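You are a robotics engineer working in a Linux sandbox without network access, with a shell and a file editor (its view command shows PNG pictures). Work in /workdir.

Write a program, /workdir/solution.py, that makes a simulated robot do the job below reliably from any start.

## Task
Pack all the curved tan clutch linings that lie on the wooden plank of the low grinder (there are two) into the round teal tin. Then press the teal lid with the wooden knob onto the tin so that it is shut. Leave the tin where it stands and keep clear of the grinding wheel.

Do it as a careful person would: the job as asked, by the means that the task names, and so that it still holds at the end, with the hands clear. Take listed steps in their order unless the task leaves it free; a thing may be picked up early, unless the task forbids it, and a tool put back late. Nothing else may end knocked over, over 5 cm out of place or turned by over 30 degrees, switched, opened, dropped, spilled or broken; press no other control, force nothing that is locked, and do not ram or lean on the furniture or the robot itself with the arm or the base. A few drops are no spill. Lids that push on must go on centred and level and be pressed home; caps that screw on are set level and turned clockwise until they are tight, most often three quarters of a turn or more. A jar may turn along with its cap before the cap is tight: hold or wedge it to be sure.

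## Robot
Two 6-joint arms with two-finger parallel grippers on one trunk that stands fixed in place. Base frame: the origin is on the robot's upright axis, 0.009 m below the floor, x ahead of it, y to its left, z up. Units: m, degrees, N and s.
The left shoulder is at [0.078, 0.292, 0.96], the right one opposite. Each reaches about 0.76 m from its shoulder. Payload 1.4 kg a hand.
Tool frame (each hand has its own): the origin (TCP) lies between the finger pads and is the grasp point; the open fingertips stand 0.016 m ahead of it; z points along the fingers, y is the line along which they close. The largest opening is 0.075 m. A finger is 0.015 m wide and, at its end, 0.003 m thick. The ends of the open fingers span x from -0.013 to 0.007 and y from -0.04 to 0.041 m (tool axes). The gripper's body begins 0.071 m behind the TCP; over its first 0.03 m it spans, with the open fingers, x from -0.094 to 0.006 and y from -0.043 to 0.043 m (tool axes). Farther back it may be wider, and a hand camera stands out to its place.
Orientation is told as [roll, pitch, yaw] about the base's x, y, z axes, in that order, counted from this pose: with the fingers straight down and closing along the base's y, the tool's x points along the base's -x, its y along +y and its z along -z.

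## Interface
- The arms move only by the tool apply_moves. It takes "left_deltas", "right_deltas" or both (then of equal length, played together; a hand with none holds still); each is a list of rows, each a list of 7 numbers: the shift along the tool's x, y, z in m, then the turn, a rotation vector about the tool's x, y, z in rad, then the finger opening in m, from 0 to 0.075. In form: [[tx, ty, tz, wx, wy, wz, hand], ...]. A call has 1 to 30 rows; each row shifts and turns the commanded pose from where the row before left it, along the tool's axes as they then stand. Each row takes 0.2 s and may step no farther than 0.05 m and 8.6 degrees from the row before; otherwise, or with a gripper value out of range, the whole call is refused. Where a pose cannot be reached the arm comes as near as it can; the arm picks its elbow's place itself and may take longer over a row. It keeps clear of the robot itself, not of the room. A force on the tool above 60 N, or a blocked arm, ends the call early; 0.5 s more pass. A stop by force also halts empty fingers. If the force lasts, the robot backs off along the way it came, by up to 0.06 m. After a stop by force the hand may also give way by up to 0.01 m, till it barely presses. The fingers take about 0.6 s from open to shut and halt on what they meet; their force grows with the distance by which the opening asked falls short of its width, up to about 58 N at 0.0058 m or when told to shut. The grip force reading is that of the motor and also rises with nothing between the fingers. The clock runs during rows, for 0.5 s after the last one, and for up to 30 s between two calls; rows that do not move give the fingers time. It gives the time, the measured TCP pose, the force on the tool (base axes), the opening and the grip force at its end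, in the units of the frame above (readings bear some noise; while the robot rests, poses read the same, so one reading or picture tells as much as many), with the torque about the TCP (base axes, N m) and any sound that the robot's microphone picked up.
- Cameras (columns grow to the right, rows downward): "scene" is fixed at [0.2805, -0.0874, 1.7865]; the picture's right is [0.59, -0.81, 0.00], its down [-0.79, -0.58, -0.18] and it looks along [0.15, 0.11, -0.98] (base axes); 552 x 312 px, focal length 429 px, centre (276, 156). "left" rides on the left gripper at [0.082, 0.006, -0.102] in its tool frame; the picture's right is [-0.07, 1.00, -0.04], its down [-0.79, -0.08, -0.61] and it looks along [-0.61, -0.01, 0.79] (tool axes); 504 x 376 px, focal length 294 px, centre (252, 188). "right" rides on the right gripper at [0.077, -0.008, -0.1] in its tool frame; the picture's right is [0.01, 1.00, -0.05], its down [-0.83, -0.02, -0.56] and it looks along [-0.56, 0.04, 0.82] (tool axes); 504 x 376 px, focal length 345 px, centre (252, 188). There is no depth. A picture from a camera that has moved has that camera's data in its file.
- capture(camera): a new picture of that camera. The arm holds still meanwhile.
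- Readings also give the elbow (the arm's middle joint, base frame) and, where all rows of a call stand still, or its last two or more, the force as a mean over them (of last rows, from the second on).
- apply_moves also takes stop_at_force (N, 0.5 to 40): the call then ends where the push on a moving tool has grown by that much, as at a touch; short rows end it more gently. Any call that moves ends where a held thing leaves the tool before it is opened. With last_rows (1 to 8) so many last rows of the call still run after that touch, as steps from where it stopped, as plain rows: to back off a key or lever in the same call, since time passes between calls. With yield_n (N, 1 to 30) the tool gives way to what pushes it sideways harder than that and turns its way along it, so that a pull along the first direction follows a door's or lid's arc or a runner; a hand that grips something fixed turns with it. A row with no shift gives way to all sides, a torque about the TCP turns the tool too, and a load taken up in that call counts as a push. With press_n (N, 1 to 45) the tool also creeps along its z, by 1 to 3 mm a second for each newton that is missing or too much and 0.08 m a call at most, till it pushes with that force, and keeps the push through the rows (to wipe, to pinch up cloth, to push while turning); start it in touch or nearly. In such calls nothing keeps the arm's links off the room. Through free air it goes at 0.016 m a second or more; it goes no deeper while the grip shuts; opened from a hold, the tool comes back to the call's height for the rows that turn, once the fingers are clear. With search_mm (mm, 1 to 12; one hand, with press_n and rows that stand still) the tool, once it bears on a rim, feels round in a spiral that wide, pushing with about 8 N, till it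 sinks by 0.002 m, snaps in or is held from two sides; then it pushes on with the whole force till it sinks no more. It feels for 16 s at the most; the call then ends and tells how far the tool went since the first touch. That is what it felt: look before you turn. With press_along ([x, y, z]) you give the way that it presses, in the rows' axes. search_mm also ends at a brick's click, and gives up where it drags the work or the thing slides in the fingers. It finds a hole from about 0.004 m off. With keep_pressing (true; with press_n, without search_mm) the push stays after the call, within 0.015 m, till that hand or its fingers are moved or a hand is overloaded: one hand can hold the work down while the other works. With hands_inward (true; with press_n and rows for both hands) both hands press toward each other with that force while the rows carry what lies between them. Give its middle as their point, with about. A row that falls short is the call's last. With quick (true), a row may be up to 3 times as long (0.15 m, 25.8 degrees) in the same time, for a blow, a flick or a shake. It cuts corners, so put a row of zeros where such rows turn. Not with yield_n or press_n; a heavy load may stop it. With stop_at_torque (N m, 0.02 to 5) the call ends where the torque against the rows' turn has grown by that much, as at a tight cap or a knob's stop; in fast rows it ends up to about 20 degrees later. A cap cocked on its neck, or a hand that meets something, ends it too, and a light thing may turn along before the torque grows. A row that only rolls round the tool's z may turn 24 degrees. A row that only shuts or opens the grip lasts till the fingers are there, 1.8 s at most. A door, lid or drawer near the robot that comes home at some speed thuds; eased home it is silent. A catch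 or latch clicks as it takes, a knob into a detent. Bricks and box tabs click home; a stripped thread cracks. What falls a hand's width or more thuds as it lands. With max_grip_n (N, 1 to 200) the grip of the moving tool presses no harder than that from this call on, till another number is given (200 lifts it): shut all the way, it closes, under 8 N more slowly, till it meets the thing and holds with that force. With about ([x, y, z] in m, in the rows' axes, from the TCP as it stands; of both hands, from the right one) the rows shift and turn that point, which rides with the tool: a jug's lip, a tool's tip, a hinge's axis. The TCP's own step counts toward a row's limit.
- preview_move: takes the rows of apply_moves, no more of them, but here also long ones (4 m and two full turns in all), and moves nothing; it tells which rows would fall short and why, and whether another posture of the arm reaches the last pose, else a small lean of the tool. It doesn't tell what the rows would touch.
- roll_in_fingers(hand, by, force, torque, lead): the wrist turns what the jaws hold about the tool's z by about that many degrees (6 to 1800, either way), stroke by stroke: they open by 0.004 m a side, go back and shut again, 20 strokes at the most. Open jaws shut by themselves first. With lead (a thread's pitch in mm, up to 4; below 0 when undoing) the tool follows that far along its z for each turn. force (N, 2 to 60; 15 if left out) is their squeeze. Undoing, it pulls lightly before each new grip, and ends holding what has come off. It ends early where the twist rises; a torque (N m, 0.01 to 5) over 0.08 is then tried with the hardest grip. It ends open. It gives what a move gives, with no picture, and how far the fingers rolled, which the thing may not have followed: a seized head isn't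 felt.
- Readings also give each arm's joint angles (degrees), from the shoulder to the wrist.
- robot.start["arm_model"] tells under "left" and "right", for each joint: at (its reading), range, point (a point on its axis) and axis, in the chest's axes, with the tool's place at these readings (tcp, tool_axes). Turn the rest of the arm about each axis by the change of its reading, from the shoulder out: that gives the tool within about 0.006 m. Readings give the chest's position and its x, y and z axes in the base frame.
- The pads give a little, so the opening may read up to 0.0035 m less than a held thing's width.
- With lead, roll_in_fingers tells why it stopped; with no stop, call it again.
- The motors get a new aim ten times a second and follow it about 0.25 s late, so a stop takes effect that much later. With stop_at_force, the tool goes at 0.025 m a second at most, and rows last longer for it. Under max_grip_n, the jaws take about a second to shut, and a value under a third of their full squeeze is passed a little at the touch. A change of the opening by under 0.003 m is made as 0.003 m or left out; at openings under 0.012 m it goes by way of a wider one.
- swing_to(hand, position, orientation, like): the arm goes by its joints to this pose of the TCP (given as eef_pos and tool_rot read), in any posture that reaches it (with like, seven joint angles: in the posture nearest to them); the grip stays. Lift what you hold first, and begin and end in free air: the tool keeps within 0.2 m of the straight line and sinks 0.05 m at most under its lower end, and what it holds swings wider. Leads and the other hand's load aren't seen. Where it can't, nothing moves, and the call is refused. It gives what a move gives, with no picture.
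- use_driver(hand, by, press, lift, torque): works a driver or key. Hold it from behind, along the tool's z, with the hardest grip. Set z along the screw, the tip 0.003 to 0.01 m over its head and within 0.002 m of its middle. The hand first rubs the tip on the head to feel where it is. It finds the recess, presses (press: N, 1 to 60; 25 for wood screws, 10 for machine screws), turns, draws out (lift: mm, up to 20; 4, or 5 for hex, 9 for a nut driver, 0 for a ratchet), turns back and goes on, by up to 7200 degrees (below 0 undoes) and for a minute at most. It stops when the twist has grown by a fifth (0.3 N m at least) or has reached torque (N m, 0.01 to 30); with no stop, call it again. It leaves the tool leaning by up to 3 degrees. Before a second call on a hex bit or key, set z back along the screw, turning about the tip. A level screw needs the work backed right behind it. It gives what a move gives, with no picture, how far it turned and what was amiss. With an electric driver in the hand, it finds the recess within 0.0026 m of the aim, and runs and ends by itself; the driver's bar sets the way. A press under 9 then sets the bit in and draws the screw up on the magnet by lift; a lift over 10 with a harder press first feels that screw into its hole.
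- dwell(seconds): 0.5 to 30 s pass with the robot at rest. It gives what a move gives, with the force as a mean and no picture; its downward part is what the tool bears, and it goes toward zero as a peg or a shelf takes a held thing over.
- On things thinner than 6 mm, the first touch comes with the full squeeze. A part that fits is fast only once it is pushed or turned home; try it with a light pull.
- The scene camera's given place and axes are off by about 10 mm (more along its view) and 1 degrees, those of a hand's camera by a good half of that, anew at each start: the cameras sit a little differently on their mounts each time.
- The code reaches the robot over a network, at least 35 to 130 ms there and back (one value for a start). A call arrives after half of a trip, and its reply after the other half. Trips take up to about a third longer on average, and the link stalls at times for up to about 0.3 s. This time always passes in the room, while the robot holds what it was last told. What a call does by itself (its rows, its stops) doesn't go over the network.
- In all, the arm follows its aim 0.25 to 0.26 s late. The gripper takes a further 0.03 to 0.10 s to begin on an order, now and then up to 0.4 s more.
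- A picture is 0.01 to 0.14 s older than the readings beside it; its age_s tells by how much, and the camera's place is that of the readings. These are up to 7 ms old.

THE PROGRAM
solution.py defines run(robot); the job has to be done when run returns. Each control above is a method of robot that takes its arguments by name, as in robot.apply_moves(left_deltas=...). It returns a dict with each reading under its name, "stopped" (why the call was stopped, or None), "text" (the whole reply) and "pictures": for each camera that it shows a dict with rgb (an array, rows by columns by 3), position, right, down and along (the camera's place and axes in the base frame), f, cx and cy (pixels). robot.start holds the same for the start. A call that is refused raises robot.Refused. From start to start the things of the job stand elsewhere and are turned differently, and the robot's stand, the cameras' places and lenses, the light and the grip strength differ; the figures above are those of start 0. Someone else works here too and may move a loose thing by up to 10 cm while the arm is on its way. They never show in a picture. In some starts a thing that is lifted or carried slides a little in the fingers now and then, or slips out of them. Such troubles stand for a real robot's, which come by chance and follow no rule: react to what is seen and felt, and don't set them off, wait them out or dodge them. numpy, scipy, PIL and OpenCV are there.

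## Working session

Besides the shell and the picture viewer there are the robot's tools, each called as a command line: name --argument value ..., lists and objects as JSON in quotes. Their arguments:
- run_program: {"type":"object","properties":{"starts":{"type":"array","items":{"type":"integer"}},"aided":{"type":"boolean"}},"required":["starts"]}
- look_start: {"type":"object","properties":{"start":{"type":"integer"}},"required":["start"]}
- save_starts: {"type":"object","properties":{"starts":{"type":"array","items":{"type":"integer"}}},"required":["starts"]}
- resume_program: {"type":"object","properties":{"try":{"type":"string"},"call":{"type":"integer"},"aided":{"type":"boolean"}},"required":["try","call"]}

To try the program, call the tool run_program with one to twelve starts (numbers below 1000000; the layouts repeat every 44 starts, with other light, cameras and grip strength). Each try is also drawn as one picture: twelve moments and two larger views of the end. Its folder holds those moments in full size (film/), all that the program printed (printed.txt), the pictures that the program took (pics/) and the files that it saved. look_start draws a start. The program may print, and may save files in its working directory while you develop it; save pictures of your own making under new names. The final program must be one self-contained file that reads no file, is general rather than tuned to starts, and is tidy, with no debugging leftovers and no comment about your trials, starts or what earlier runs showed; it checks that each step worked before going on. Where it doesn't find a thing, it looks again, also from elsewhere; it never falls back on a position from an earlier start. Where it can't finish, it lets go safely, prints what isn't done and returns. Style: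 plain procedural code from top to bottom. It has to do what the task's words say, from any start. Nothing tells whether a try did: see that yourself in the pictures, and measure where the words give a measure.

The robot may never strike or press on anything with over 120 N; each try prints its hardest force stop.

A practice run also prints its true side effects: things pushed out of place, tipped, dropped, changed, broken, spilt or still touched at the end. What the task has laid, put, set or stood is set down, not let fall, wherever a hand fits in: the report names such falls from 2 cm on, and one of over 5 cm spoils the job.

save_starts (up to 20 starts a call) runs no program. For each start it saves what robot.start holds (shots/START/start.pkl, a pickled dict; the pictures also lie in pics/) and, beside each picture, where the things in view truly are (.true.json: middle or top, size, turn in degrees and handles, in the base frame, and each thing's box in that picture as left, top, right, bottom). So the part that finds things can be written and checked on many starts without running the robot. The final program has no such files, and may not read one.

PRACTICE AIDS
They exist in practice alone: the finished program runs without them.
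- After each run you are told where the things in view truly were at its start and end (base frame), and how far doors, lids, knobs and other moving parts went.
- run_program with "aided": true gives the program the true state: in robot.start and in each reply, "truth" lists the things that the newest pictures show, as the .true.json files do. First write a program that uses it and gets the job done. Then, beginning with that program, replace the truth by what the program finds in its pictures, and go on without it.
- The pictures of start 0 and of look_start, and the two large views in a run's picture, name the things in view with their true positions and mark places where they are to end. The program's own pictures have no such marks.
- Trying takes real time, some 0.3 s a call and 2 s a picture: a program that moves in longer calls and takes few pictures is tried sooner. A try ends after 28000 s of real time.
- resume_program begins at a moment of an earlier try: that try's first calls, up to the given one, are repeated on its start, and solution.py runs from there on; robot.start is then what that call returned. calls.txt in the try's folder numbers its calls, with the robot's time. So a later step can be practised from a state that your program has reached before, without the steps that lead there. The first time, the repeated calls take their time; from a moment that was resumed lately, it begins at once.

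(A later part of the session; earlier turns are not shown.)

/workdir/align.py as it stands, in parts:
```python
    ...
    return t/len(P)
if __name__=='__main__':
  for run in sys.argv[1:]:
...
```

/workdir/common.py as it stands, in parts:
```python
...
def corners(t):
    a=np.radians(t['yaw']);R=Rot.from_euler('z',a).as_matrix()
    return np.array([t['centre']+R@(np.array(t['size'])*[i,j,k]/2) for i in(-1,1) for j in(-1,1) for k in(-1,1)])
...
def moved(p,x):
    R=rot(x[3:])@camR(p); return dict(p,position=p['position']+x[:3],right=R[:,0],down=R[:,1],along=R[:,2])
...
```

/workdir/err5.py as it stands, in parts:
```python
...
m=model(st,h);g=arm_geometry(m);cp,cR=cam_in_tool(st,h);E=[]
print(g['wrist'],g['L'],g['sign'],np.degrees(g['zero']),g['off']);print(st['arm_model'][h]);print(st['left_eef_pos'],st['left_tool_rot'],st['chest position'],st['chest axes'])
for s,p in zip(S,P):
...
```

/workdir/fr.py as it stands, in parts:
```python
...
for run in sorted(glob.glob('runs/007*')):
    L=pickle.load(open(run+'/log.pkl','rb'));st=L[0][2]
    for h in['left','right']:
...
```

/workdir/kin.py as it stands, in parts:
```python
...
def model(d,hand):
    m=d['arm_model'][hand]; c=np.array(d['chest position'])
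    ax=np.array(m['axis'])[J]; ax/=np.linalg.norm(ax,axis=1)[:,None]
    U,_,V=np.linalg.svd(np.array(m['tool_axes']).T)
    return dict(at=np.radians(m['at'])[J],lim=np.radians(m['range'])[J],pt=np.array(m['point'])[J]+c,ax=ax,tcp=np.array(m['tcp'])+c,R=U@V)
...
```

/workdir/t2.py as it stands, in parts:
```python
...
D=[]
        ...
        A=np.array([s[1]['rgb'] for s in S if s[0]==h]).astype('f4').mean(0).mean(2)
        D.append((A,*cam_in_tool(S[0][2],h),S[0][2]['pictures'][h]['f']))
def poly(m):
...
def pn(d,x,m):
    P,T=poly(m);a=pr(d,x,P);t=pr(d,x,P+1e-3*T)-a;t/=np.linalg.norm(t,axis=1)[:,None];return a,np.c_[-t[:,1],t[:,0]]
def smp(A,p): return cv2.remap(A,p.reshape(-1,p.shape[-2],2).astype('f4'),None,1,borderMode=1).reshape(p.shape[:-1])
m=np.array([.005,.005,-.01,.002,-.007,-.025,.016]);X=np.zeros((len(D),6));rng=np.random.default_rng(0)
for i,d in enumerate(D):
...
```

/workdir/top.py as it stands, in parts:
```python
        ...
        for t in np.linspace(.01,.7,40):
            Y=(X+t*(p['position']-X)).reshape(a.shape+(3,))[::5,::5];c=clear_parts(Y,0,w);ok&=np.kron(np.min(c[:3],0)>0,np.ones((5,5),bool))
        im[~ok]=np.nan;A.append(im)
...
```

```bash
cd /workdir && sed -i 's/m=np.array(\[.005,.005,-.01,.002,-.007,-.025,.016\])/m=np.array([.005,.014,.005,-.01,.002,-.007,-.025,.016])/' t2.py && sed -i 's/return a,np.c_\[-t\[:,1\],t\[:,0\]\]/return a,-np.c_[-t[:,1],t[:,0]]*SG/; 1a SG=-1' t2.py && cat >> t2.py <<'E'
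ims=[]
for d,x in zip(D[:6],X):
    im=cv2.cvtColor(cv2.resize(np.clip(d[0]*2,0,255).astype('u1'),None,fx=2,fy=2),cv2.COLOR_GRAY2BGR);a,n=pn(d,x,m)
    for p,k in zip(a,n): cv2.line(im,tuple((p*2+.5).round().astype(int)),tuple((p*2+k*5+.5).round().astype(int)),(0,0,255))
    ims.append(im[260:600,100:900])
cv2.imwrite('view/a.png',np.vstack([np.hstack(ims[i:i+2]) for i in(0,2,4)]))
E
python3 t2.py
```

```text
[  9.788   16.6223   6.3093  -9.4819   1.6913  -3.2279 -30.8422  18.9236] 0.470747716395053
[  9.063   17.0075   7.0532 -10.8442   2.3983  -3.8131 -33.8501  17.1868] 0.2914588218560061
[  8.9476  17.019    7.1222 -10.8619   2.4702  -4.0112 -34.1355  16.815 ] 0.28167389324094905
[  9.1992  17.0377   7.117  -10.8356   2.4998  -3.8153 -34.5628  16.6951] 0.2747068922462348
[[  9.1   0.6   0.3  -0.1   0.6   0.7]
 [  3.3   2.7   0.1   0.1   0.5  -0.4]
 [  5.7   2.    6.7   0.7   0.2   0.2]
 [ -0.7  -1.7   4.6  -0.1   0.6  -0.6]
 [ -2.    1.8   8.3   0.    0.6   0.5]
 [ -3.6  -2.1   9.3  -0.1   0.6  -0.5]
 [ -5.1  -5.8   4.   -0.    0.2   0.1]
 [ -0.3   4.   10.8   0.    1.   -0.2]
 [ -0.8  -1.5   5.1   0.1   0.4   0.6]
 [ -1.3  -3.8  10.   -0.4   0.1  -0.7]
 [ -2.7   0.4   1.4   0.6  -0.2   0.2]
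 [ -2.2   1.3   8.2  -0.6   0.3  -0.2]
 [  5.9   2.   -5.6   0.3   1.    0.1]
 [ -0.9   0.6   3.3  -0.6   0.4  -0.3]
 [ -2.8   0.4   5.6  -0.2   0.5   0.2]
 [  8.2  -0.9 -10.5   0.1   0.7   0.1]
 [ -5.2  -7.5   4.5   0.3   0.7   0.6]
 [  3.2   0.2  -0.3  -0.5   0.1  -0.3]]
```

View /workdir/view/a.png

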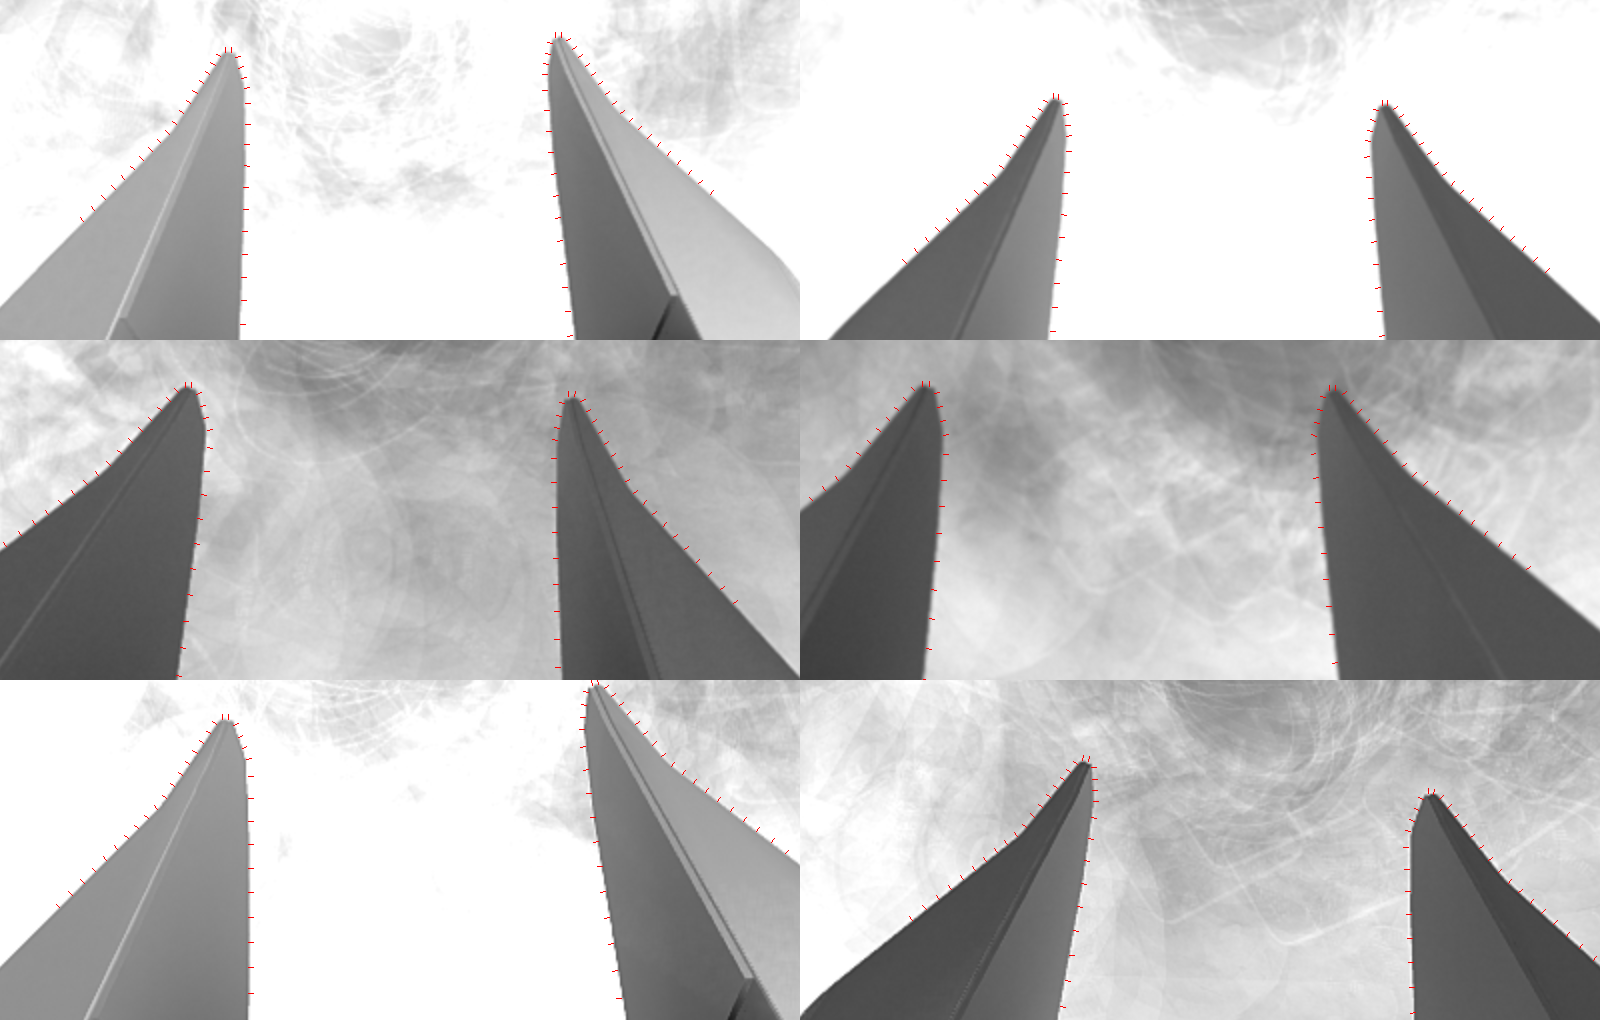

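```bash
mkdir -p /workdir/src && cd /workdir && cat > src/p1.py <<'E'
"""Pack the two clutch linings into the teal tin and press its lid on.

The arms' readings are some degrees off, so every hand picture is matched against the outlines
of the tin, the lid and the blue ring on the grinding wheel. A Kalman filter turns these matches
into the things' places and the arms' joint errors. Every pose and path is planned against a
solid model of the grinder, the tin, the lid and the other arm. Lengths are in m, angles in rad.
"""
from types import SimpleNamespace as Record

import cv2
import numpy as np
from numpy.linalg import inv, norm
from scipy.spatial.distance import cdist
from scipy.spatial.transform import Rotation

X, Y, UP = np.eye(3)
RANDOM = np.random.default_rng(0)
JOINTS = [0, 1, 3, 4, 5, 6]
OPEN = 0.075

TIN_RADIUS, TIN_HEIGHT = 0.048, 0.05
LID_RADIUS, LID_HEIGHT, KNOB_HEIGHT = 0.0505, 0.044, 0.039
LID_PROFILE = np.array([[50.5, 0], [50.5, 15], [49.9, 16.8], [48, 18.5], [45, 19.5], [35, 21.3],
                        [22, 23], [8, 24]]) / 1000  # radius and height, from skirt to knob
LINING_LENGTH, LINING_WIDTH, LINING_HEIGHT, LINING_THICK = 0.062, 0.02, 0.013, 0.0035
HUB = np.array([0, 0, 0.125])  # grinder frame: origin on the plank under the wheel, x to the motor
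FINGER_OUTLINE = np.array([[6, 54.5, -35], [6, 44.6, -10.8], [6, 40, 16], [6, 37.5, 16],
                           [-7, 37.5, 16.7], [-43.2, 37.5, -34.6]]) / 1000  # open, tool frame


# ---------------------------------------------------------------- geometry

def unit(v):
    return v / (norm(v, axis=-1, keepdims=True) + 1e-12)


def along(amounts, axis):
    return np.multiply.outer(amounts, axis)


def xyz(x, y, z):
    return np.stack(np.broadcast_arrays(x, y, z), -1)


def polar(radius, angle, height):
    return xyz(radius * np.cos(angle), radius * np.sin(angle), height)


def frame(shift=(0, 0, 0), turn=(0, 0, 0)):
    """One or many 4x4 poses from shifts and rotation vectors."""
    shift, turn = np.broadcast_arrays(shift, turn)
    pose = np.tile(np.eye(4), shift.shape[:-1] + (1, 1))
    pose[..., :3, :3] = Rotation.from_rotvec(turn.astype(float)).as_matrix()
    pose[..., :3, 3] = shift
    return pose


def carry(pose, points):
    return points @ np.swapaxes(pose[..., :3, :3], -1, -2) + pose[..., None, :3, 3]


def turn_of(pose):
    return Rotation.from_matrix(pose[..., :3, :3]).as_rotvec()


def subdivide(corners, counts):
    parts = [np.linspace(a, b, n, endpoint=False) for a, b, n in zip(corners, corners[1:], counts)]
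    return np.vstack(parts + [corners[-1]])


def scatter(count, low, high):
    return RANDOM.uniform(low, high, (count, len(low)))


def search(score, candidates, spread, rounds=7):
    """Climb from the best candidates by ever smaller random steps. Gives the winner and its score."""
    for step in range(rounds + 1):
        batches = np.array_split(candidates, 1 + len(candidates) // 500)
        scores = np.concatenate([score(batch) for batch in batches])
        best = candidates[np.argsort(-scores)[:max(3, 24 >> step)]]
        children = np.repeat(best, 240 // len(best), 0)
        candidates = np.vstack([best, children + RANDOM.normal(size=children.shape) * spread * 0.65 ** step])
    return best[0], scores.max()


# ---------------------------------------------------------------- arms

def read_pose(reply, hand):
    pose = frame(reply[hand + "_eef_pos"])
    turn = Rotation.from_euler("xyz", reply[hand + "_tool_rot"], degrees=True)
    pose[:3, :3] = turn.as_matrix() @ np.diag([-1, 1, -1])
    return pose


def read_camera(picture):
    axes = np.column_stack([picture["right"], picture["down"], picture["along"]])
    return frame(picture["position"], turn_of(axes))


def links(arm, q):
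    """How each link is displaced from the model's posture at the joint angles q."""
    poses = [np.eye(4)]
    for i, (point, axis) in enumerate(zip(arm.point, arm.axis)):
        poses.append(poses[-1] @ frame(point, along(q[..., i] - arm.at[i], axis)) @ frame(-point))
    return poses[1:]


def forward(arm, q):
    return links(arm, q)[-1] @ arm.tool


def inverse(arm, pose):
    """Joint angles for tool poses, and the length of reach that is left over."""
    x, y, z = pose[..., :3, 0], pose[..., :3, 1], pose[..., :3, 2]
    wrist = pose[..., :3, 3] + pose[..., :3, :3] @ arm.wrist - arm.point[0]
    heading = np.arctan2(wrist[..., 1], wrist[..., 0])
    out, side = polar(1, heading, 0), polar(1, heading + np.pi / 2, 0)
    lean = np.arcsin(np.clip((z * side).sum(-1), -1, 1))
    pitch = np.arctan2(z[..., 2], (z * out).sum(-1))
    hinge = np.cross(polar(np.cos(pitch), heading, np.sin(pitch)), side)
    roll = np.arctan2((y * hinge).sum(-1), -(x * hinge).sum(-1))
    upper, fore, last = arm.lengths
    shoulder = arm.point[1] - arm.point[0]
    ahead = norm(wrist[..., :2], axis=-1) - norm(shoulder[:2]) - last * np.cos(pitch)
    above = wrist[..., 2] - shoulder[2] - last * np.sin(pitch)
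    span = np.hypot(ahead, above)
    bend = np.arccos(np.clip((span ** 2 - upper ** 2 - fore ** 2) / (2 * upper * fore), -1, 1))
    lift = np.arctan2(above, ahead) + np.arctan2(fore * np.sin(bend), upper + fore * np.cos(bend))
    angles = np.stack([heading, lift, bend, pitch - lift + bend, lean, roll], -1)
    return angles * arm.sign + arm.zero, upper + fore - span


def read_arm(start, hand):
    model = {key: np.array(value, float) for key, value in start["arm_model"][hand].items()}
    chest = np.array(start["chest position"])
    point = model["point"][JOINTS] + chest
    tool = frame(model["tcp"] + chest, turn_of(model["tool_axes"].T))
    wrist = point[5] + tool[:3, 2] * ((point[4] - point[5]) @ tool[:3, 2])
    arm = Record(hand=hand, point=point, axis=unit(model["axis"][JOINTS]), tool=tool, sign=1, zero=0,
                 at=np.radians(model["at"][JOINTS]), limits=np.radians(model["range"][JOINTS]).T,
                 wrist=carry(inv(tool), wrist)[0],
                 lengths=norm(np.diff([*point[1:4], wrist], axis=0), axis=1),
                 command=read_pose(start, hand), width=start[hand + "_width"], grip=OPEN,
                 load=np.zeros((0, 4)), postures=[], slots=[])
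    angles = inverse(arm, forward(arm, np.array([arm.at, arm.at + 0.05])))[0]
    arm.sign = np.sign(angles[1] - angles[0])
    arm.zero = arm.at - arm.sign * angles[0]
    arm.q = inverse(arm, arm.command)[0]
    arm.mount = inv(arm.command) @ read_camera(start["pictures"][hand])
    return arm


def hand_balls(arm, width):
    """Balls (x, y, z, radius) in the tool frame that stand for the gripper and its camera."""
    balls = []
    levels = [-0.064, -0.053, -0.04, -0.025, -0.011, 0.016]
    for z in np.r_[np.linspace(0.015, -0.04, 11), -0.047, -0.054, -0.063]:
        back = np.interp(z, levels, [-0.093, -0.093, -0.059, -0.039, -0.027, -0.007])
        thick = np.interp(z, levels, [0.025, 0.023, 0.018, 0.012, 0.006, 0.002])
        outer = [(x, thick) for x in np.linspace(back, 0.005, 2 + int(-back / 0.016))]
        for x, y in outer + [(back, 0.001), (0.005, 0.001)]:
            balls += [[x, side * (width / 2 + y), z, 0.001] for side in (-1, 1)]
    balls += [[x, y, -0.078, 0.009] for x in np.linspace(-0.086, -0.002, 5) for y in np.linspace(-0.035, 0.035, 5)]
    balls += [[-0.044, 0, z, 0.031] for z in np.linspace(-0.105, -0.18, 4)] + [[-0.084, 0, -0.097, 0.014]]
    camera = arm.mount[:3, 3] - 0.014 * arm.mount[:3, 2]
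    balls += [[*point, 0.007] for point in np.linspace([-0.01, 0, -0.118], camera, 6, endpoint=False)]
    return np.array(balls + [[*camera, 0.021]])


def body(arm, q, balls):
    """Centres and radii of the forearm's balls and of the given ones that ride on the tool."""
    poses = links(arm, q)
    wrist = carry(arm.tool, arm.wrist)[0]
    motor = unit(arm.point[4] - wrist)
    housing = np.array([wrist + 0.045 * motor, wrist + 0.07 * motor, (arm.point[3] + wrist) / 2 + 0.02 * motor])
    centres = [carry(poses[2], np.linspace(arm.point[2], arm.point[3], 6)), carry(poses[3], housing),
               carry(poses[5] @ arm.tool, balls[:, :3])]
    return np.concatenate(centres, -2), np.r_[[0.046] * 6, [0.04] * 3, balls[:, 3]]


# ---------------------------------------------------------------- what is known

def add_unknowns(w, blend, shift, spread):
    """Add six numbers to the filter: a blend of earlier ones plus an uncertain shift."""
    size = len(w.x)
    grow = np.vstack([np.eye(size), blend])
    w.x, w.cov = grow @ w.x, grow @ w.cov @ grow.T
    slot = np.arange(size, size + 6)
    w.x[slot] += shift
    w.cov[slot, slot] += np.square(spread)
    return slot


def error_blend(w, arm, q):
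    """Joint errors at a posture as a blend of those at pictured postures, and how far they may differ."""
    postures = np.array(arm.postures + [q])
    apart = cdist(postures, postures)
    kinship = 0.045 ** 2 + 0.012 ** 2 * np.exp(-apart / 1.5) + 0.0005 ** 2 * np.eye(len(apart))
    weights = np.linalg.solve(kinship[:-1, :-1], kinship[:-1, -1])
    blend = np.zeros((6, len(w.x)))
    for slot, weight in zip(arm.slots, weights):
        blend[range(6), slot] = weight
    return blend, np.sqrt(kinship[-1, -1] - weights @ kinship[:-1, -1])


def note_posture(w, arm):
    if not arm.postures or norm(arm.q - arm.postures[-1]) > 0.001:
        blend, spread = error_blend(w, arm, arm.q)
        arm.slots.append(add_unknowns(w, blend, 0, spread))
        arm.postures.append(arm.q)


def joint_error(w, arm, q):
    return error_blend(w, arm, q)[0] @ w.x


def true_joints(w, arm):
    return arm.q + joint_error(w, arm, arm.q)


def tool_pose(w, arm):
    return forward(arm, true_joints(w, arm))


def camera_pose(view, x):
    return forward(view.arm, view.q + x[..., view.slot]) @ view.arm.mount


def thing_pose(w, name, x=None):
    x = w.x if x is None else x
    thing = w.things[name]
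    pose = frame(x[..., thing.slot[:3]], x[..., thing.slot[3:]])
    if thing.holder:
        arm = thing.holder
        return forward(arm, arm.q + x @ error_blend(w, arm, arm.q)[0].T) @ thing.anchor @ pose
    return pose


def place_of(w, name):
    return thing_pose(w, name)[:3, 3]


def loosen(w, name, across, upward=0.0, tilt=0.0):
    """Allow for a thing having moved."""
    slot = w.things[name].slot
    w.cov[slot, slot] += np.square([across, across, upward, tilt, tilt, 0])


E
cat > src/p2.py <<'E'
# ---------------------------------------------------------------- pictures

def read_view(picture):
    rgb = cv2.GaussianBlur(np.float32(picture["rgb"]), (0, 0), 0.7)
    cyan = (rgb[..., 1] + rgb[..., 2]) / 2
    cool = cyan - rgb[..., 0]
    return Record(rgb=rgb, cool=cool, teal=np.clip((cool / (cyan + 15) - 0.1) / 0.15, 0, 1),
                  f=picture["f"], centre=np.array([picture["cx"], picture["cy"]]) - 0.5)


def project(view, points):
    return view.centre + view.f * points[..., :2] / np.maximum(points[..., 2:], 1e-3)


def sample(image, pixels, outside=np.nan):
    grid = np.float32(pixels.reshape(-1, pixels.shape[-2], 2))
    values = cv2.remap(image, grid, None, cv2.INTER_LINEAR, borderValue=[outside] * 3)
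    return values.reshape(pixels.shape[:-1] + image.shape[2:])


def edge_points(lines, eye):
    """Middles of the lines' pieces, and the directions that lead out of the shape as the eye sees it."""
    points = np.concatenate([(line[..., 1:, :] + line[..., :-1, :]) / 2 for line in lines], -2)
    steps = np.concatenate([np.diff(line, axis=-2) for line in lines], -2)
    return points, unit(np.cross(steps, eye[..., None, :] - points))


def outline(name, seen):
    """Border of a thing's teal or blue part in its own frame, given its pose in the camera's frame."""
    eye = inv(seen)[..., :3, 3]
    if name == "grinder":
        angle = np.linspace(0, 2 * np.pi, 41)
        ring = xyz(0, np.sin(angle), np.cos(angle))
        return edge_points([HUB - 0.0135 * X + 0.05 * ring], eye)
    radius = TIN_RADIUS if name == "tin" else LID_RADIUS
    away = np.maximum(norm(eye[..., :2], axis=-1, keepdims=True), 1e-3)
    facing = np.arctan2(eye[..., 1:2], eye[..., :1])
    half = np.arccos(np.minimum(radius / away, 1))
    near = facing + half * np.linspace(-1, 1, 25)
    wall = np.linspace(0, TIN_HEIGHT, 9) if name == "tin" else np.linspace(0, LID_PROFILE[1, 1], 4)
    lines = [polar(radius, near, 0), polar(radius, facing + half, wall), polar(radius, facing - half, wall[::-1])]
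    if name == "tin":
        return edge_points(lines + [polar(radius, near[..., ::-1], TIN_HEIGHT)], eye)
    far = np.pi - (np.pi - half) * np.cos(np.linspace(0.05, np.pi - 0.05, 37))
    drop = np.maximum(eye[..., 2:, None], 0.03) - LID_PROFILE[1:, 1]
    crest = LID_PROFILE[1 + np.argmax((LID_PROFILE[1:, 0] - (away * np.cos(far))[..., None]) / drop, -1)]
    return edge_points(lines + [polar(crest[..., 0], facing + far, crest[..., 1])], eye)


def outline_score(view, name, seen):
    """From -1 to 1: how much more teal there is just inside the outline than just outside."""
    points, outward = outline(name, seen)
    teal = [sample(view.teal, project(view, carry(seen, points + outward * gap)))
            for gap in (-0.005, -0.0015, 0.0015, 0.005)]
    return np.nan_to_num(teal[0] + teal[1] - teal[2] - teal[3]).mean(-1) / 2


def cover(w, view, skip=None):
    """For each pixel, the distance beyond which an arm or a known thing blocks the sight."""
    to_camera = inv(camera_pose(view, w.x))
    depth = np.full(view.teal.shape, 9, np.float32)
    for arm, q, slot, width in view.arms:
        centres, radii = body(arm, q + w.x[slot], hand_balls(arm, width))
        centres = carry(to_camera, centres)
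        for centre, radius, pixel in zip(centres, radii, project(view, centres)):
            if centre[2] > radius + 0.025:
                size = int(view.f * (radius + 0.005) / centre[2])
                cv2.circle(depth, np.int32(pixel).tolist(), size, float(norm(centre) - radius), -1)
    angle = np.linspace(0, 2 * np.pi, 32)[:, None]
    hulls = {"tin": polar(TIN_RADIUS + 0.002, angle, [0, TIN_HEIGHT + 0.001]),
             "lid": polar(np.array([0.052, 0.052, 0.025]), angle, [-0.001, 0.019, 0.025]),
             "grinder": HUB + xyz([-0.013, 0.013], 0.102 * np.sin(angle), 0.102 * np.cos(angle))}
    for name in w.things:
        points = carry(to_camera @ thing_pose(w, name), hulls[name].reshape(-1, 3))
        ahead = points[points[:, 2] > 0.01]
        if name != skip and len(ahead) > 2:
            hull = cv2.convexHull(np.int32(project(view, ahead).round()))
            layer = cv2.fillConvexPoly(np.full_like(depth, 9), hull, float(norm(points.mean(0))))
            depth = np.minimum(depth, layer)
    return depth


def in_sight(view, depth, points):
    return sample(depth, project(view, points), 0) > norm(points, axis=-1)


def find_edges(view, pixels, normals, reach):
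    """Pixels to go along each normal to the step from teal to another colour, and whether there is one."""
    steps = np.arange(-reach, reach + 0.1, 0.2)
    def profile(image, shift):
        return sample(image, pixels[:, None] + normals[:, None] * (steps + shift)[:, None])
    border = np.nan_to_num(profile(view.teal, -2.5) - profile(view.teal, 2.5)) > 0.4
    fall = np.nan_to_num(profile(view.cool, -1) - profile(view.cool, 1)) * border
    best = fall.argmax(1)
    return steps[best], (fall.max(1) > 3) & (best > 0) & (best < len(steps) - 1)


def slopes(function, x):
    return (function(x + 1e-5 * np.eye(len(x))) - function(x)).T / 1e-5


def gain(cov, slope, variance):
    return np.linalg.solve(slope @ cov @ slope.T + np.eye(len(slope)) * variance, slope @ cov).T


def track(w, view, name, moved=0.0):
    """Look for a thing near where it is expected. If its outline is there, learn from it."""
    def seen(x):
        return inv(camera_pose(view, x)) @ thing_pose(w, name, x)
    def middle(x):
        return carry(seen(x), (HUB if name == "grinder" else 0.02 * UP)[None])[..., 0, :]
    cov, across = w.cov.copy(), w.things[name].slot[:2]
    cov[across, across] += moved ** 2
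    slope, expected = slopes(middle, w.x), seen(w.x)
    shifts = RANDOM.multivariate_normal([0, 0, 0], 2 * slope @ cov @ slope.T, 6000 if moved else 1000)
    shift = search(lambda s: outline_score(view, name, frame(s) @ expected) - 0.5 * norm(s, axis=1), shifts, 0.004, 5)[0]
    x = w.x + gain(cov, slope, np.square([0.001, 0.001, 0.002])) @ shift
    depth = cover(w, view, name)
    for reach in (8, 5, 3, 3):
        points, outward = outline(name, seen(x))
        pixels = project(view, carry(seen(x), points))
        normals = unit(project(view, carry(seen(x), points + 1e-4 * outward)) - pixels)
        gaps, found = find_edges(view, pixels, normals, reach)
        visible = in_sight(view, depth, carry(seen(x), points))
        use = visible & found
        if use.sum() < 14:
            return False
        slope = slopes(lambda x: (project(view, carry(seen(x), points[use])) * normals[use]).sum(-1), x)
        surprise, misses = gaps[use] + slope @ (x - w.x), gaps[use]
        for _ in range(5):
            weight = gain(cov, slope, 1.5 ** 2 * (1 + (3 * misses / reach) ** 2) ** 2)
            misses = surprise - slope @ weight @ surprise
        x = w.x + weight @ surprise
    share = (abs(misses) < 1.2).sum() / visible.sum()
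    debug_track(**locals())  # DEV
    if share < (0.65 if moved else 0.5):
        return False
    cov -= weight @ slope @ cov
    w.x, w.cov = x, (cov + cov.T) / 2
    return True


def discover(w, view, name):
    """First sight of the tin or of the grinder, which stand on the same plank as the lid."""
    to_camera, lid = inv(camera_pose(view, w.x)), place_of(w, "lid")
    extent = np.array([0.28, 0.28, 0.02, np.pi if name == "grinder" else 0])
    def score(c):
        seen = to_camera @ frame(lid + c[:, :3], along(c[:, 3], UP))
        facing = (seen[:, :3, 0] * seen[:, :3, 3]).sum(1) > 0.05 if name == "grinder" else 1
        return outline_score(view, name, seen) * facing
    best, quality = search(score, scatter(40000, -extent, extent), extent * [0.03, 0.03, 0.3, 0.08], 9)
    if quality < 0.4:
        return False
    blend = np.zeros((6, len(w.x)))
    blend[2, w.things["lid"].slot[2]] = 1
    slot = add_unknowns(w, blend, [*(lid + best[:3])[:2], 0, 0, 0, best[3]], [0.03, 0.03, 3e-4, 0, 0, extent[3] / 10])
    w.things[name] = Record(slot=slot, holder=None)
    if not track(w, view, name):
        del w.things[name]
    return name in w.things


def find_lid(picture):
    """The lid's rough place from the scene camera, or None."""
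    view, camera = read_view(picture), read_camera(picture)
    rows, columns = np.nonzero(cv2.blur(view.teal, (13, 13)) > 0.3)
    if not len(rows):
        return None
    pick = RANDOM.integers(len(rows), size=20000)
    def place(c):
        rays = xyz(*((c[..., :2] - view.centre) / view.f).T, 1) @ camera[:3, :3].T
        return camera[:3, 3] + rays * (c[..., 2:] - camera[2, 3]) / rays[..., 2:]
    def score(c):
        return outline_score(view, "lid", inv(camera) @ frame(place(c))) * (norm(place(c)[:, :2], axis=1) < 0.85)
    candidates = xyz(columns[pick], rows[pick], RANDOM.uniform(0.4, 0.7, len(pick)))
    best, quality = search(score, candidates, [1.5, 1.5, 0.02])
    return place(best) if quality > 0.3 else None


def calibrate_mount(arm, views):
    """Shift the hand's camera on its mount until the open fingers' outline fits all the pictures."""
    finger = subdivide(FINGER_OUTLINE, [10, 10, 2, 4, 14])
    points, outward = edge_points([finger, (finger * [1, -1, 1])[::-1]], arm.mount[:3, 3])
    def score(shifts):
        seen = inv(frame(shifts) @ arm.mount)
        inner, outer = (project(views[0], carry(seen, points + outward * side)) for side in (-gap, gap))
        steps = [norm(sample(view.rgb, inner, 0) - sample(view.rgb, outer, 0), axis=-1) for view in views]
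        return np.log1p(np.array(steps) / 6).mean((0, 2))
    gap = 0.001
    shift = search(score, RANDOM.normal(size=(5000, 3)) * [0.005, 0.005, 0.009] @ arm.mount[:3, :3].T, 0.0015)[0]
    gap = 0.0004
    shift = search(score, shift + RANDOM.normal(size=(300, 3)) * 0.001, 0.0005)[0]
    arm.mount = frame(shift) @ arm.mount


E
cat > dev.py <<'E'
import glob,pickle,json,os,sys,time
def debug_track(**k): pass
for f_ in sorted(glob.glob('/workdir/src/p*.py')): exec(compile(open(f_).read(),f_,'exec'))
np.set_printoptions(precision=4,suppress=True,linewidth=200)
STARTS=sorted(int(x) for x in os.listdir('/workdir/shots'))
def load(s):
    d=pickle.load(open(f'/workdir/shots/{s}/start.pkl','rb'));th=[]
    for c in ['scene','left','right']:
        for t in json.load(open(f'/workdir/shots/{s}/pics/000_{c}.true.json'))['things']:
            if not any(t['centre']==u['centre'] for u in th): th.append(t)
    return d,th
def truth(th):
    tin=[t for t in th if t['name']=='packing tin'][0];a=np.radians(tin['yaw']+31.4);u=polar(1,a,0);v=np.cross(UP,u)
    o=np.r_[tin['centre'][:2],tin['foot_top_z'][0]]
    r=dict(tin=np.r_[o,0,0,0],lid=np.r_[o+.0225*u+.115*v,0,0,0],grinder=np.r_[o+.137*u-.009*v,0,0,a],lin=[])
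    for t in th:
        if t['name']=='lid': r['lid'][:3]=np.r_[t['centre'][:2],t['foot_top_z'][0]]
        if t['name']=='low grinder wheel': r['grinder'][:2]=t['pivot'][:2]
        if t['name']=='clutch lining': r['lin'].append(np.r_[t['centre'][:2],t['foot_top_z'][0],np.radians(t['yaw'])])
    return r
def montage(ims,out,n):
    h=max(i.shape[0] for i in ims);w=max(i.shape[1] for i in ims);M=np.zeros((h*((len(ims)+n-1)//n),w*n,3),'u1')
    for k,i in enumerate(ims): M[k//n*h:k//n*h+i.shape[0],k%n*w:k%n*w+i.shape[1]]=i
    cv2.imwrite(out,M)
E
cat > t3.py <<'E'
from dev import *
M=[]
for s in STARTS:
    d,th=load(s);T=truth(th);t=time.time();p=find_lid(d['pictures']['scene']);row=[]
    for h in['left','right']:
        a=read_arm(d,h);m=a.mount.copy();calibrate_mount(a,[read_view(d['pictures'][h])]);row.append((a.mount-m)[:3,3]*1000);M.append(row[-1])
    hub=[t['pivot'][2]-T['tin'][2] for t in th if 'wheel' in t['name']]
    print(s,None if p is None else ((p-T['lid'][:3])*1000).round(),np.round(row,1).ravel(),np.round(hub,3),round(time.time()-t,1),norm(forward(a,a.q)-a.command).round(4))
print(np.median(M,0),np.mean(M,0),np.std(M,0))
E
python3 t3.py
```

```text
0 [  9.  -1. -45.] [-9.2  4.7  1.1 -4.   2.8  6.1] [0.125] 0.6 0.0
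1 [ 2.  1. -4.] [-8.4 -5.8  4.1 -4.   4.1 10.3] [0.125] 0.6 0.0
2 [  2. -10.   2.] [-1.9 -0.5 -3.9 -5.1  0.5 10.2] [0.125] 0.7 0.0
3 [ 20.  10. -10.] [-5.4  1.6  8.  -7.2 -1.8  9.2] [0.125] 0.6 0.0
4 [  9.   5. -35.] [-12.6   2.6   7.3  10.    1.3  -5. ] [0.125] 0.6 0.0
5 [-6. 18. 21.] [ 4.9  0.3 -5.3  4.1 -1.9  4.1] [0.125] 0.6 0.0
6 [  7. -10. -28.] [ 0.3 -1.7 -1.6 -4.6 -4.8  2.3] [0.125] 0.6 0.0
7 [8. 4. 8.] [-5.7  2.5 10.8  4.6  6.7 -4.5] [0.125] 0.6 0.0
8 [  4.  -9. -21.] [-1.6  2.   1.6  7.1 -5.1  0. ] [] 0.7 0.0
9 [-17.  -0.  -6.] [-4.1  0.3  9.7  4.8  0.8 -3.7] [0.126] 0.6 0.0
10 [ 24.  41. -49.] [-5.   0.8  1.6 -2.9  2.1  3.8] [0.125] 0.7 0.0
11 [-7. 19. 10.] [ 5.9  0.2 -0.3 -0.1  3.  -0.3] [0.126] 0.7 0.0
12 [-18.  -6.   3.] [-4.4 -4.5  3.2  7.7 -7.9 -8.2] [0.125] 0.6 0.0
13 [ 13.  13. -16.] [  6.3  -0.8 -11.2  -3.2  -1.7  -0.8] [0.125] 0.6 0.0
14 [19.  5.  2.] [ 0.4 -1.2  2.8 -3.7 -0.6  3. ] [0.125] 0.6 0.0
15 [  7. -14.  -8.] [-11.   -7.3  10.3  -2.1  -2.5  -2.9] [0.125] 0.6 0.0
16 [ 26.  20. -33.] [-1.5  8.6 16.4 -9.7  2.2  3.6] [0.125] 0.6 0.0
17 [ 13.  11. -22.] [-1.1 -3.9 -1.5  0.5  0.4  7.6] [0.125] 0.6 0.0
18 [ -8. -17. -24.] [-4.2 -1.7  4.9 -4.3 -3.7  9.5] [0.125] 0.6 0.0
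19 [  17.    6. -105.] [-8.7  3.9  5.6  8.9  3.3 -3. ] [0.126] 0.6 0.0
20 [ 50.   7. -49.] [-2.3  2.8  0.6  6.  -0.  -7.7] [0.125] 0.6 0.0
21 [ 26.  -5. -15.] [-5.7  0.5  0.3 -5.4  1.2  8.1] [0.125] 0.6 0.0
22 [  4.  -7. -27.] [ 2.3  1.8 -6.1 -4.2  0.7  3.7] [0.125] 0.6 0.0
23 [  5. -13.  -1.] [ 1.5  0.9  6.1 -5.3  0.4  0.1] [0.125] 0.6 0.0
24 [ 2. 15.  1.] [ 0.8  5.4 -3.2 -5.8 -6.1  8.5] [0.125] 0.6 0.0
25 [ -5.  16. -38.] [ 2.3  2.   6.1 -4.1 -1.4  4.9] [0.125] 0.6 0.0
26 [  3.  19. -29.] [ -6.7  -0.1   6.1 -10.8  -2.   11.5] [0.125] 0.6 0.0
27 [-6. 14. -7.] [ 5.5 -1.6  1.1 -2.2  0.4 -2.8] [0.126] 0.6 0.0
28 [  2.  10. -27.] [-3.4  2.9  3.1 -0.6 -8.   1.7] [0.125] 0.6 0.0
29 [ 29.   5. -34.] [  0.1  -3.1 -11.4  -1.6   3.3   6.8] [0.125] 0.6 0.0
30 [ 3. 11. 17.] [-13.9   0.6  14.6  -7.8  -7.    0.2] [0.125] 0.6 0.0
31 [ 36. -15. -29.] [ -5.9   0.4   5.    4.9  -1.1 -11.1] [0.125] 0.6 0.0
32 [ 27. -10. -61.] [-7.1  2.3  4.9 -1.5  0.1  7.9] [0.125] 0.6 0.0
33 [-6. -3.  0.] [ 4.2 -8.6 -1.1 -1.3  4.2  0.6] [0.125] 0.6 0.0
34 [14. -1. -6.] [-1.   6.8  5.  -6.3 -6.6  7.3] [0.125] 0.6 0.0
35 [18.  6. -4.] [ 5.9  0.9  1.8  3.5  5.8 -1.9] [0.125] 0.6 0.0
36 [ 26.   7. -24.] [-7.3 -0.9  5.9  5.7 -0.8 -1.1] [0.125] 0.6 0.0
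37 [ 18.  13. -13.] [  1.4  -2.    2.6   1.6   3.1 -14.8] [0.125] 0.6 0.0
39 [ -0.  12. -19.] [-2.9 -3.4 -2.4  1.5  0.3  7.4] [0.125] 0.6 0.0
40 [ 27.  -6. -54.] [-8.5 -7.7  4.  -0.1  0.4 -0.4] [0.125] 0.6 0.0
41 [  7. -32. -18.] [ 0.5  1.  -3.7 -3.3  3.  11.5] [0.125] 0.6 0.0
42 [ 22. -18. -14.] [-3.2 -6.3  0.7 -1.4 -3.4 -1. ] [0.125] 0.6 0.0
43 [14.  0.  7.] [ 3.   1.5 -8.5  1.5 -3.1  8.1] [0.125] 0.7 0.0
[-2.0224  0.3362  2.4278] [-1.7137 -0.2715  2.1357] [5.1014 3.6031 6.0466]
```

```bash
cd /workdir && python3 - <<'E'
import re
s=open('src/p1.py').read()
s=s.replace("""[[6, 54.5, -35], [6, 44.6, -10.8], [6, 40, 16], [6, 37.5, 16],
                           [-7, 37.5, 16.7], [-43.2, 37.5, -34.6]]""","""[[6, 55.5, -36], [6, 45.4, -11.3], [6, 40.7, 16], [6, 38.2, 16],
                           [-7.2, 38.2, 16.7], [-44.1, 38.2, -35.5]]""")
open('src/p1.py','w').write(s)
E
cat > t4.py <<'E'
from dev import *
import dev
REC=[]
def dbg(**k): REC.append(k)
dev.debug_track=dbg
def replay(run,verbose=True):
    L=pickle.load(open(run+'/log.pkl','rb'));st=L[0][2];T=truth(st['truth'])
    w=Record(x=np.zeros(0),cov=np.zeros((0,0)),things={},arms={h:read_arm(st,h) for h in['left','right']})
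    for h,a in w.arms.items(): calibrate_mount(a,[read_view(o['pictures'][h]) for n,k,o in L if h in o.get('pictures',{})][:3])
    p=find_lid(st['pictures']['scene'])
    w.things['lid']=Record(slot=add_unknowns(w,np.zeros((6,0)),[*p,0,0,0],[.025,.025,.05,0,0,0]),holder=None)
    views=[];ims=[];recs=[]
    for n,k,o in L[1:]:
        if 'left_eef_pos' in o:
            for h,a in w.arms.items(): a.q=inverse(a,read_pose(o,h))[0];a.width=o[h+'_width']
        for c,p in o.get('pictures',{}).items():
            if c=='scene': continue
            t=time.time();v=read_view(p)
            for a in w.arms.values(): note_posture(w,a)
            a=w.arms[c];v.arm,v.q,v.slot=a,a.q,a.slots[-1];v.arms=[(a,a.q,a.slots[-1],a.width) for a in w.arms.values()]
            REC.clear();res=[];T0=tool_pose(w,v.arm)
            for name in['lid','tin','grinder']:
                res.append(track(w,v,name) if name in w.things else discover(w,v,name))
            im=np.ascontiguousarray(p['rgb'][...,::-1])
            for r in REC:
                for q,vis,u in zip(r['pixels'],r['visible'],r['use']):
                    if abs(q).max()<2000: cv2.circle(im,tuple(q.round().astype(int).tolist()),1,(0,255,255) if u else (0,0,255) if vis else (255,0,0),-1)
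            recs+=REC;ims.append(im);views.append(v)
            if verbose: print(len(ims),c,np.int32(res),' '.join(f"{r['name']}:{r['share']:.2f}/{r['visible'].sum()}/{np.median(abs(r['misses'])):.2f}" for r in REC),((tool_pose(w,v.arm)-T0)[:3,3]*1000).round(1),round(time.time()-t,1))
    print(run,{n:((w.x[t.slot]-T[n])[[0,1,2,5]]*1000).round() for n,t in w.things.items()},[(inv(thing_pose(w,'grinder'))@thing_pose(w,n))[:2,3] for n in('tin','lid')] if len(w.things)==3 else '')
    return w,views,ims,T,recs
if __name__=='__main__':
    w,views,ims,T,_=replay(sys.argv[1]);montage(ims[:6]+ims[-6:],'view/a.png',3)
E
python3 t4.py runs/008_start40
```

```text
1 left [1 0 1] lid:0.93/45/0.27 grinder:0.83/23/0.26 [ -1.5  16.6 -10. ] 1.3
2 left [1 0 1] lid:0.82/66/0.21 grinder:0.94/18/0.23 [-4.9 -4.  -1.8] 0.8
3 left [1 1 1] lid:0.83/66/0.21 tin:0.72/64/0.32 grinder:0.91/23/0.33 [-0.9 -2.6 -0.2] 0.9
4 left [1 1 1] lid:0.93/59/0.30 tin:0.81/62/0.42 grinder:0.70/40/0.54 [-1.4  2.3 -2.9] 0.1
5 left [1 1 0] lid:0.93/56/0.19 tin:0.68/53/0.36 [-0.8 -2.5 -0.5] 0.1
6 left [1 1 0] lid:0.88/41/0.24 tin:0.81/52/0.41 grinder:0.39/18/1.57 [ 0.  -0.9  1.9] 0.1
7 left [1 1 1] lid:0.95/44/0.39 tin:0.73/64/0.23 grinder:0.54/24/0.38 [-0.5  0.3 -0.7] 0.1
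8 left [1 1 1] lid:0.92/49/0.18 tin:0.87/39/0.39 grinder:0.67/27/0.38 [ 0.9 -0.3  0.9] 0.1
9 left [1 1 1] lid:0.87/47/0.37 tin:0.70/46/0.37 grinder:0.88/17/0.63 [ 1.3  1.5 -0.4] 0.1
10 left [1 1 0] lid:0.93/44/0.20 tin:0.75/64/0.50 [-0.6  2.5 -1.2] 0.1
11 right [1 1 0] lid:0.67/45/0.20 tin:0.67/64/0.31 [-10.3   2.   -7.3] 0.1
12 right [1 1 0] lid:0.84/51/0.28 tin:0.56/64/0.38 [-0.3 -0.1 -1.5] 0.1
13 right [1 1 1] lid:0.96/50/0.20 tin:0.84/64/0.45 grinder:0.77/22/0.23 [0.6 1.9 2.8] 0.1
14 right [1 1 1] lid:0.94/52/0.18 tin:0.80/64/0.38 grinder:0.57/30/0.36 [ 1.1 -0.1  0.6] 0.1
15 right [1 1 0] lid:0.82/44/0.29 tin:0.58/64/0.39 [ 0.4 -0.6  0.4] 0.1
16 right [1 1 1] lid:0.87/38/0.20 tin:0.70/64/0.24 grinder:0.72/25/0.39 [-0.1  0.7 -0.6] 0.1
17 right [1 1 1] lid:0.90/41/0.20 tin:0.78/64/0.30 grinder:0.53/40/0.44 [0.6 1.4 0.2] 0.1
18 right [1 1 0] lid:0.90/41/0.19 tin:0.77/64/0.37 grinder:0.43/35/0.61 [-0.3  0.2  1.3] 0.1
19 right [1 0 0] lid:0.84/50/0.26 tin:0.46/61/0.38 [-1.4  1.  -1. ] 0.1
20 right [1 1 1] lid:0.96/24/0.20 tin:0.77/64/0.37 grinder:0.74/19/0.40 [-1.   0.3 -1.2] 0.1
runs/008_start40 {'lid': array([-9., 16., -3.,  0.]), 'grinder': array([ -7.,  14.,  -3., -46.]), 'tin': array([-9., 13., -2.,  0.])} [array([-0.1372,  0.0001]), array([-0.1224,  0.1177])]
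```

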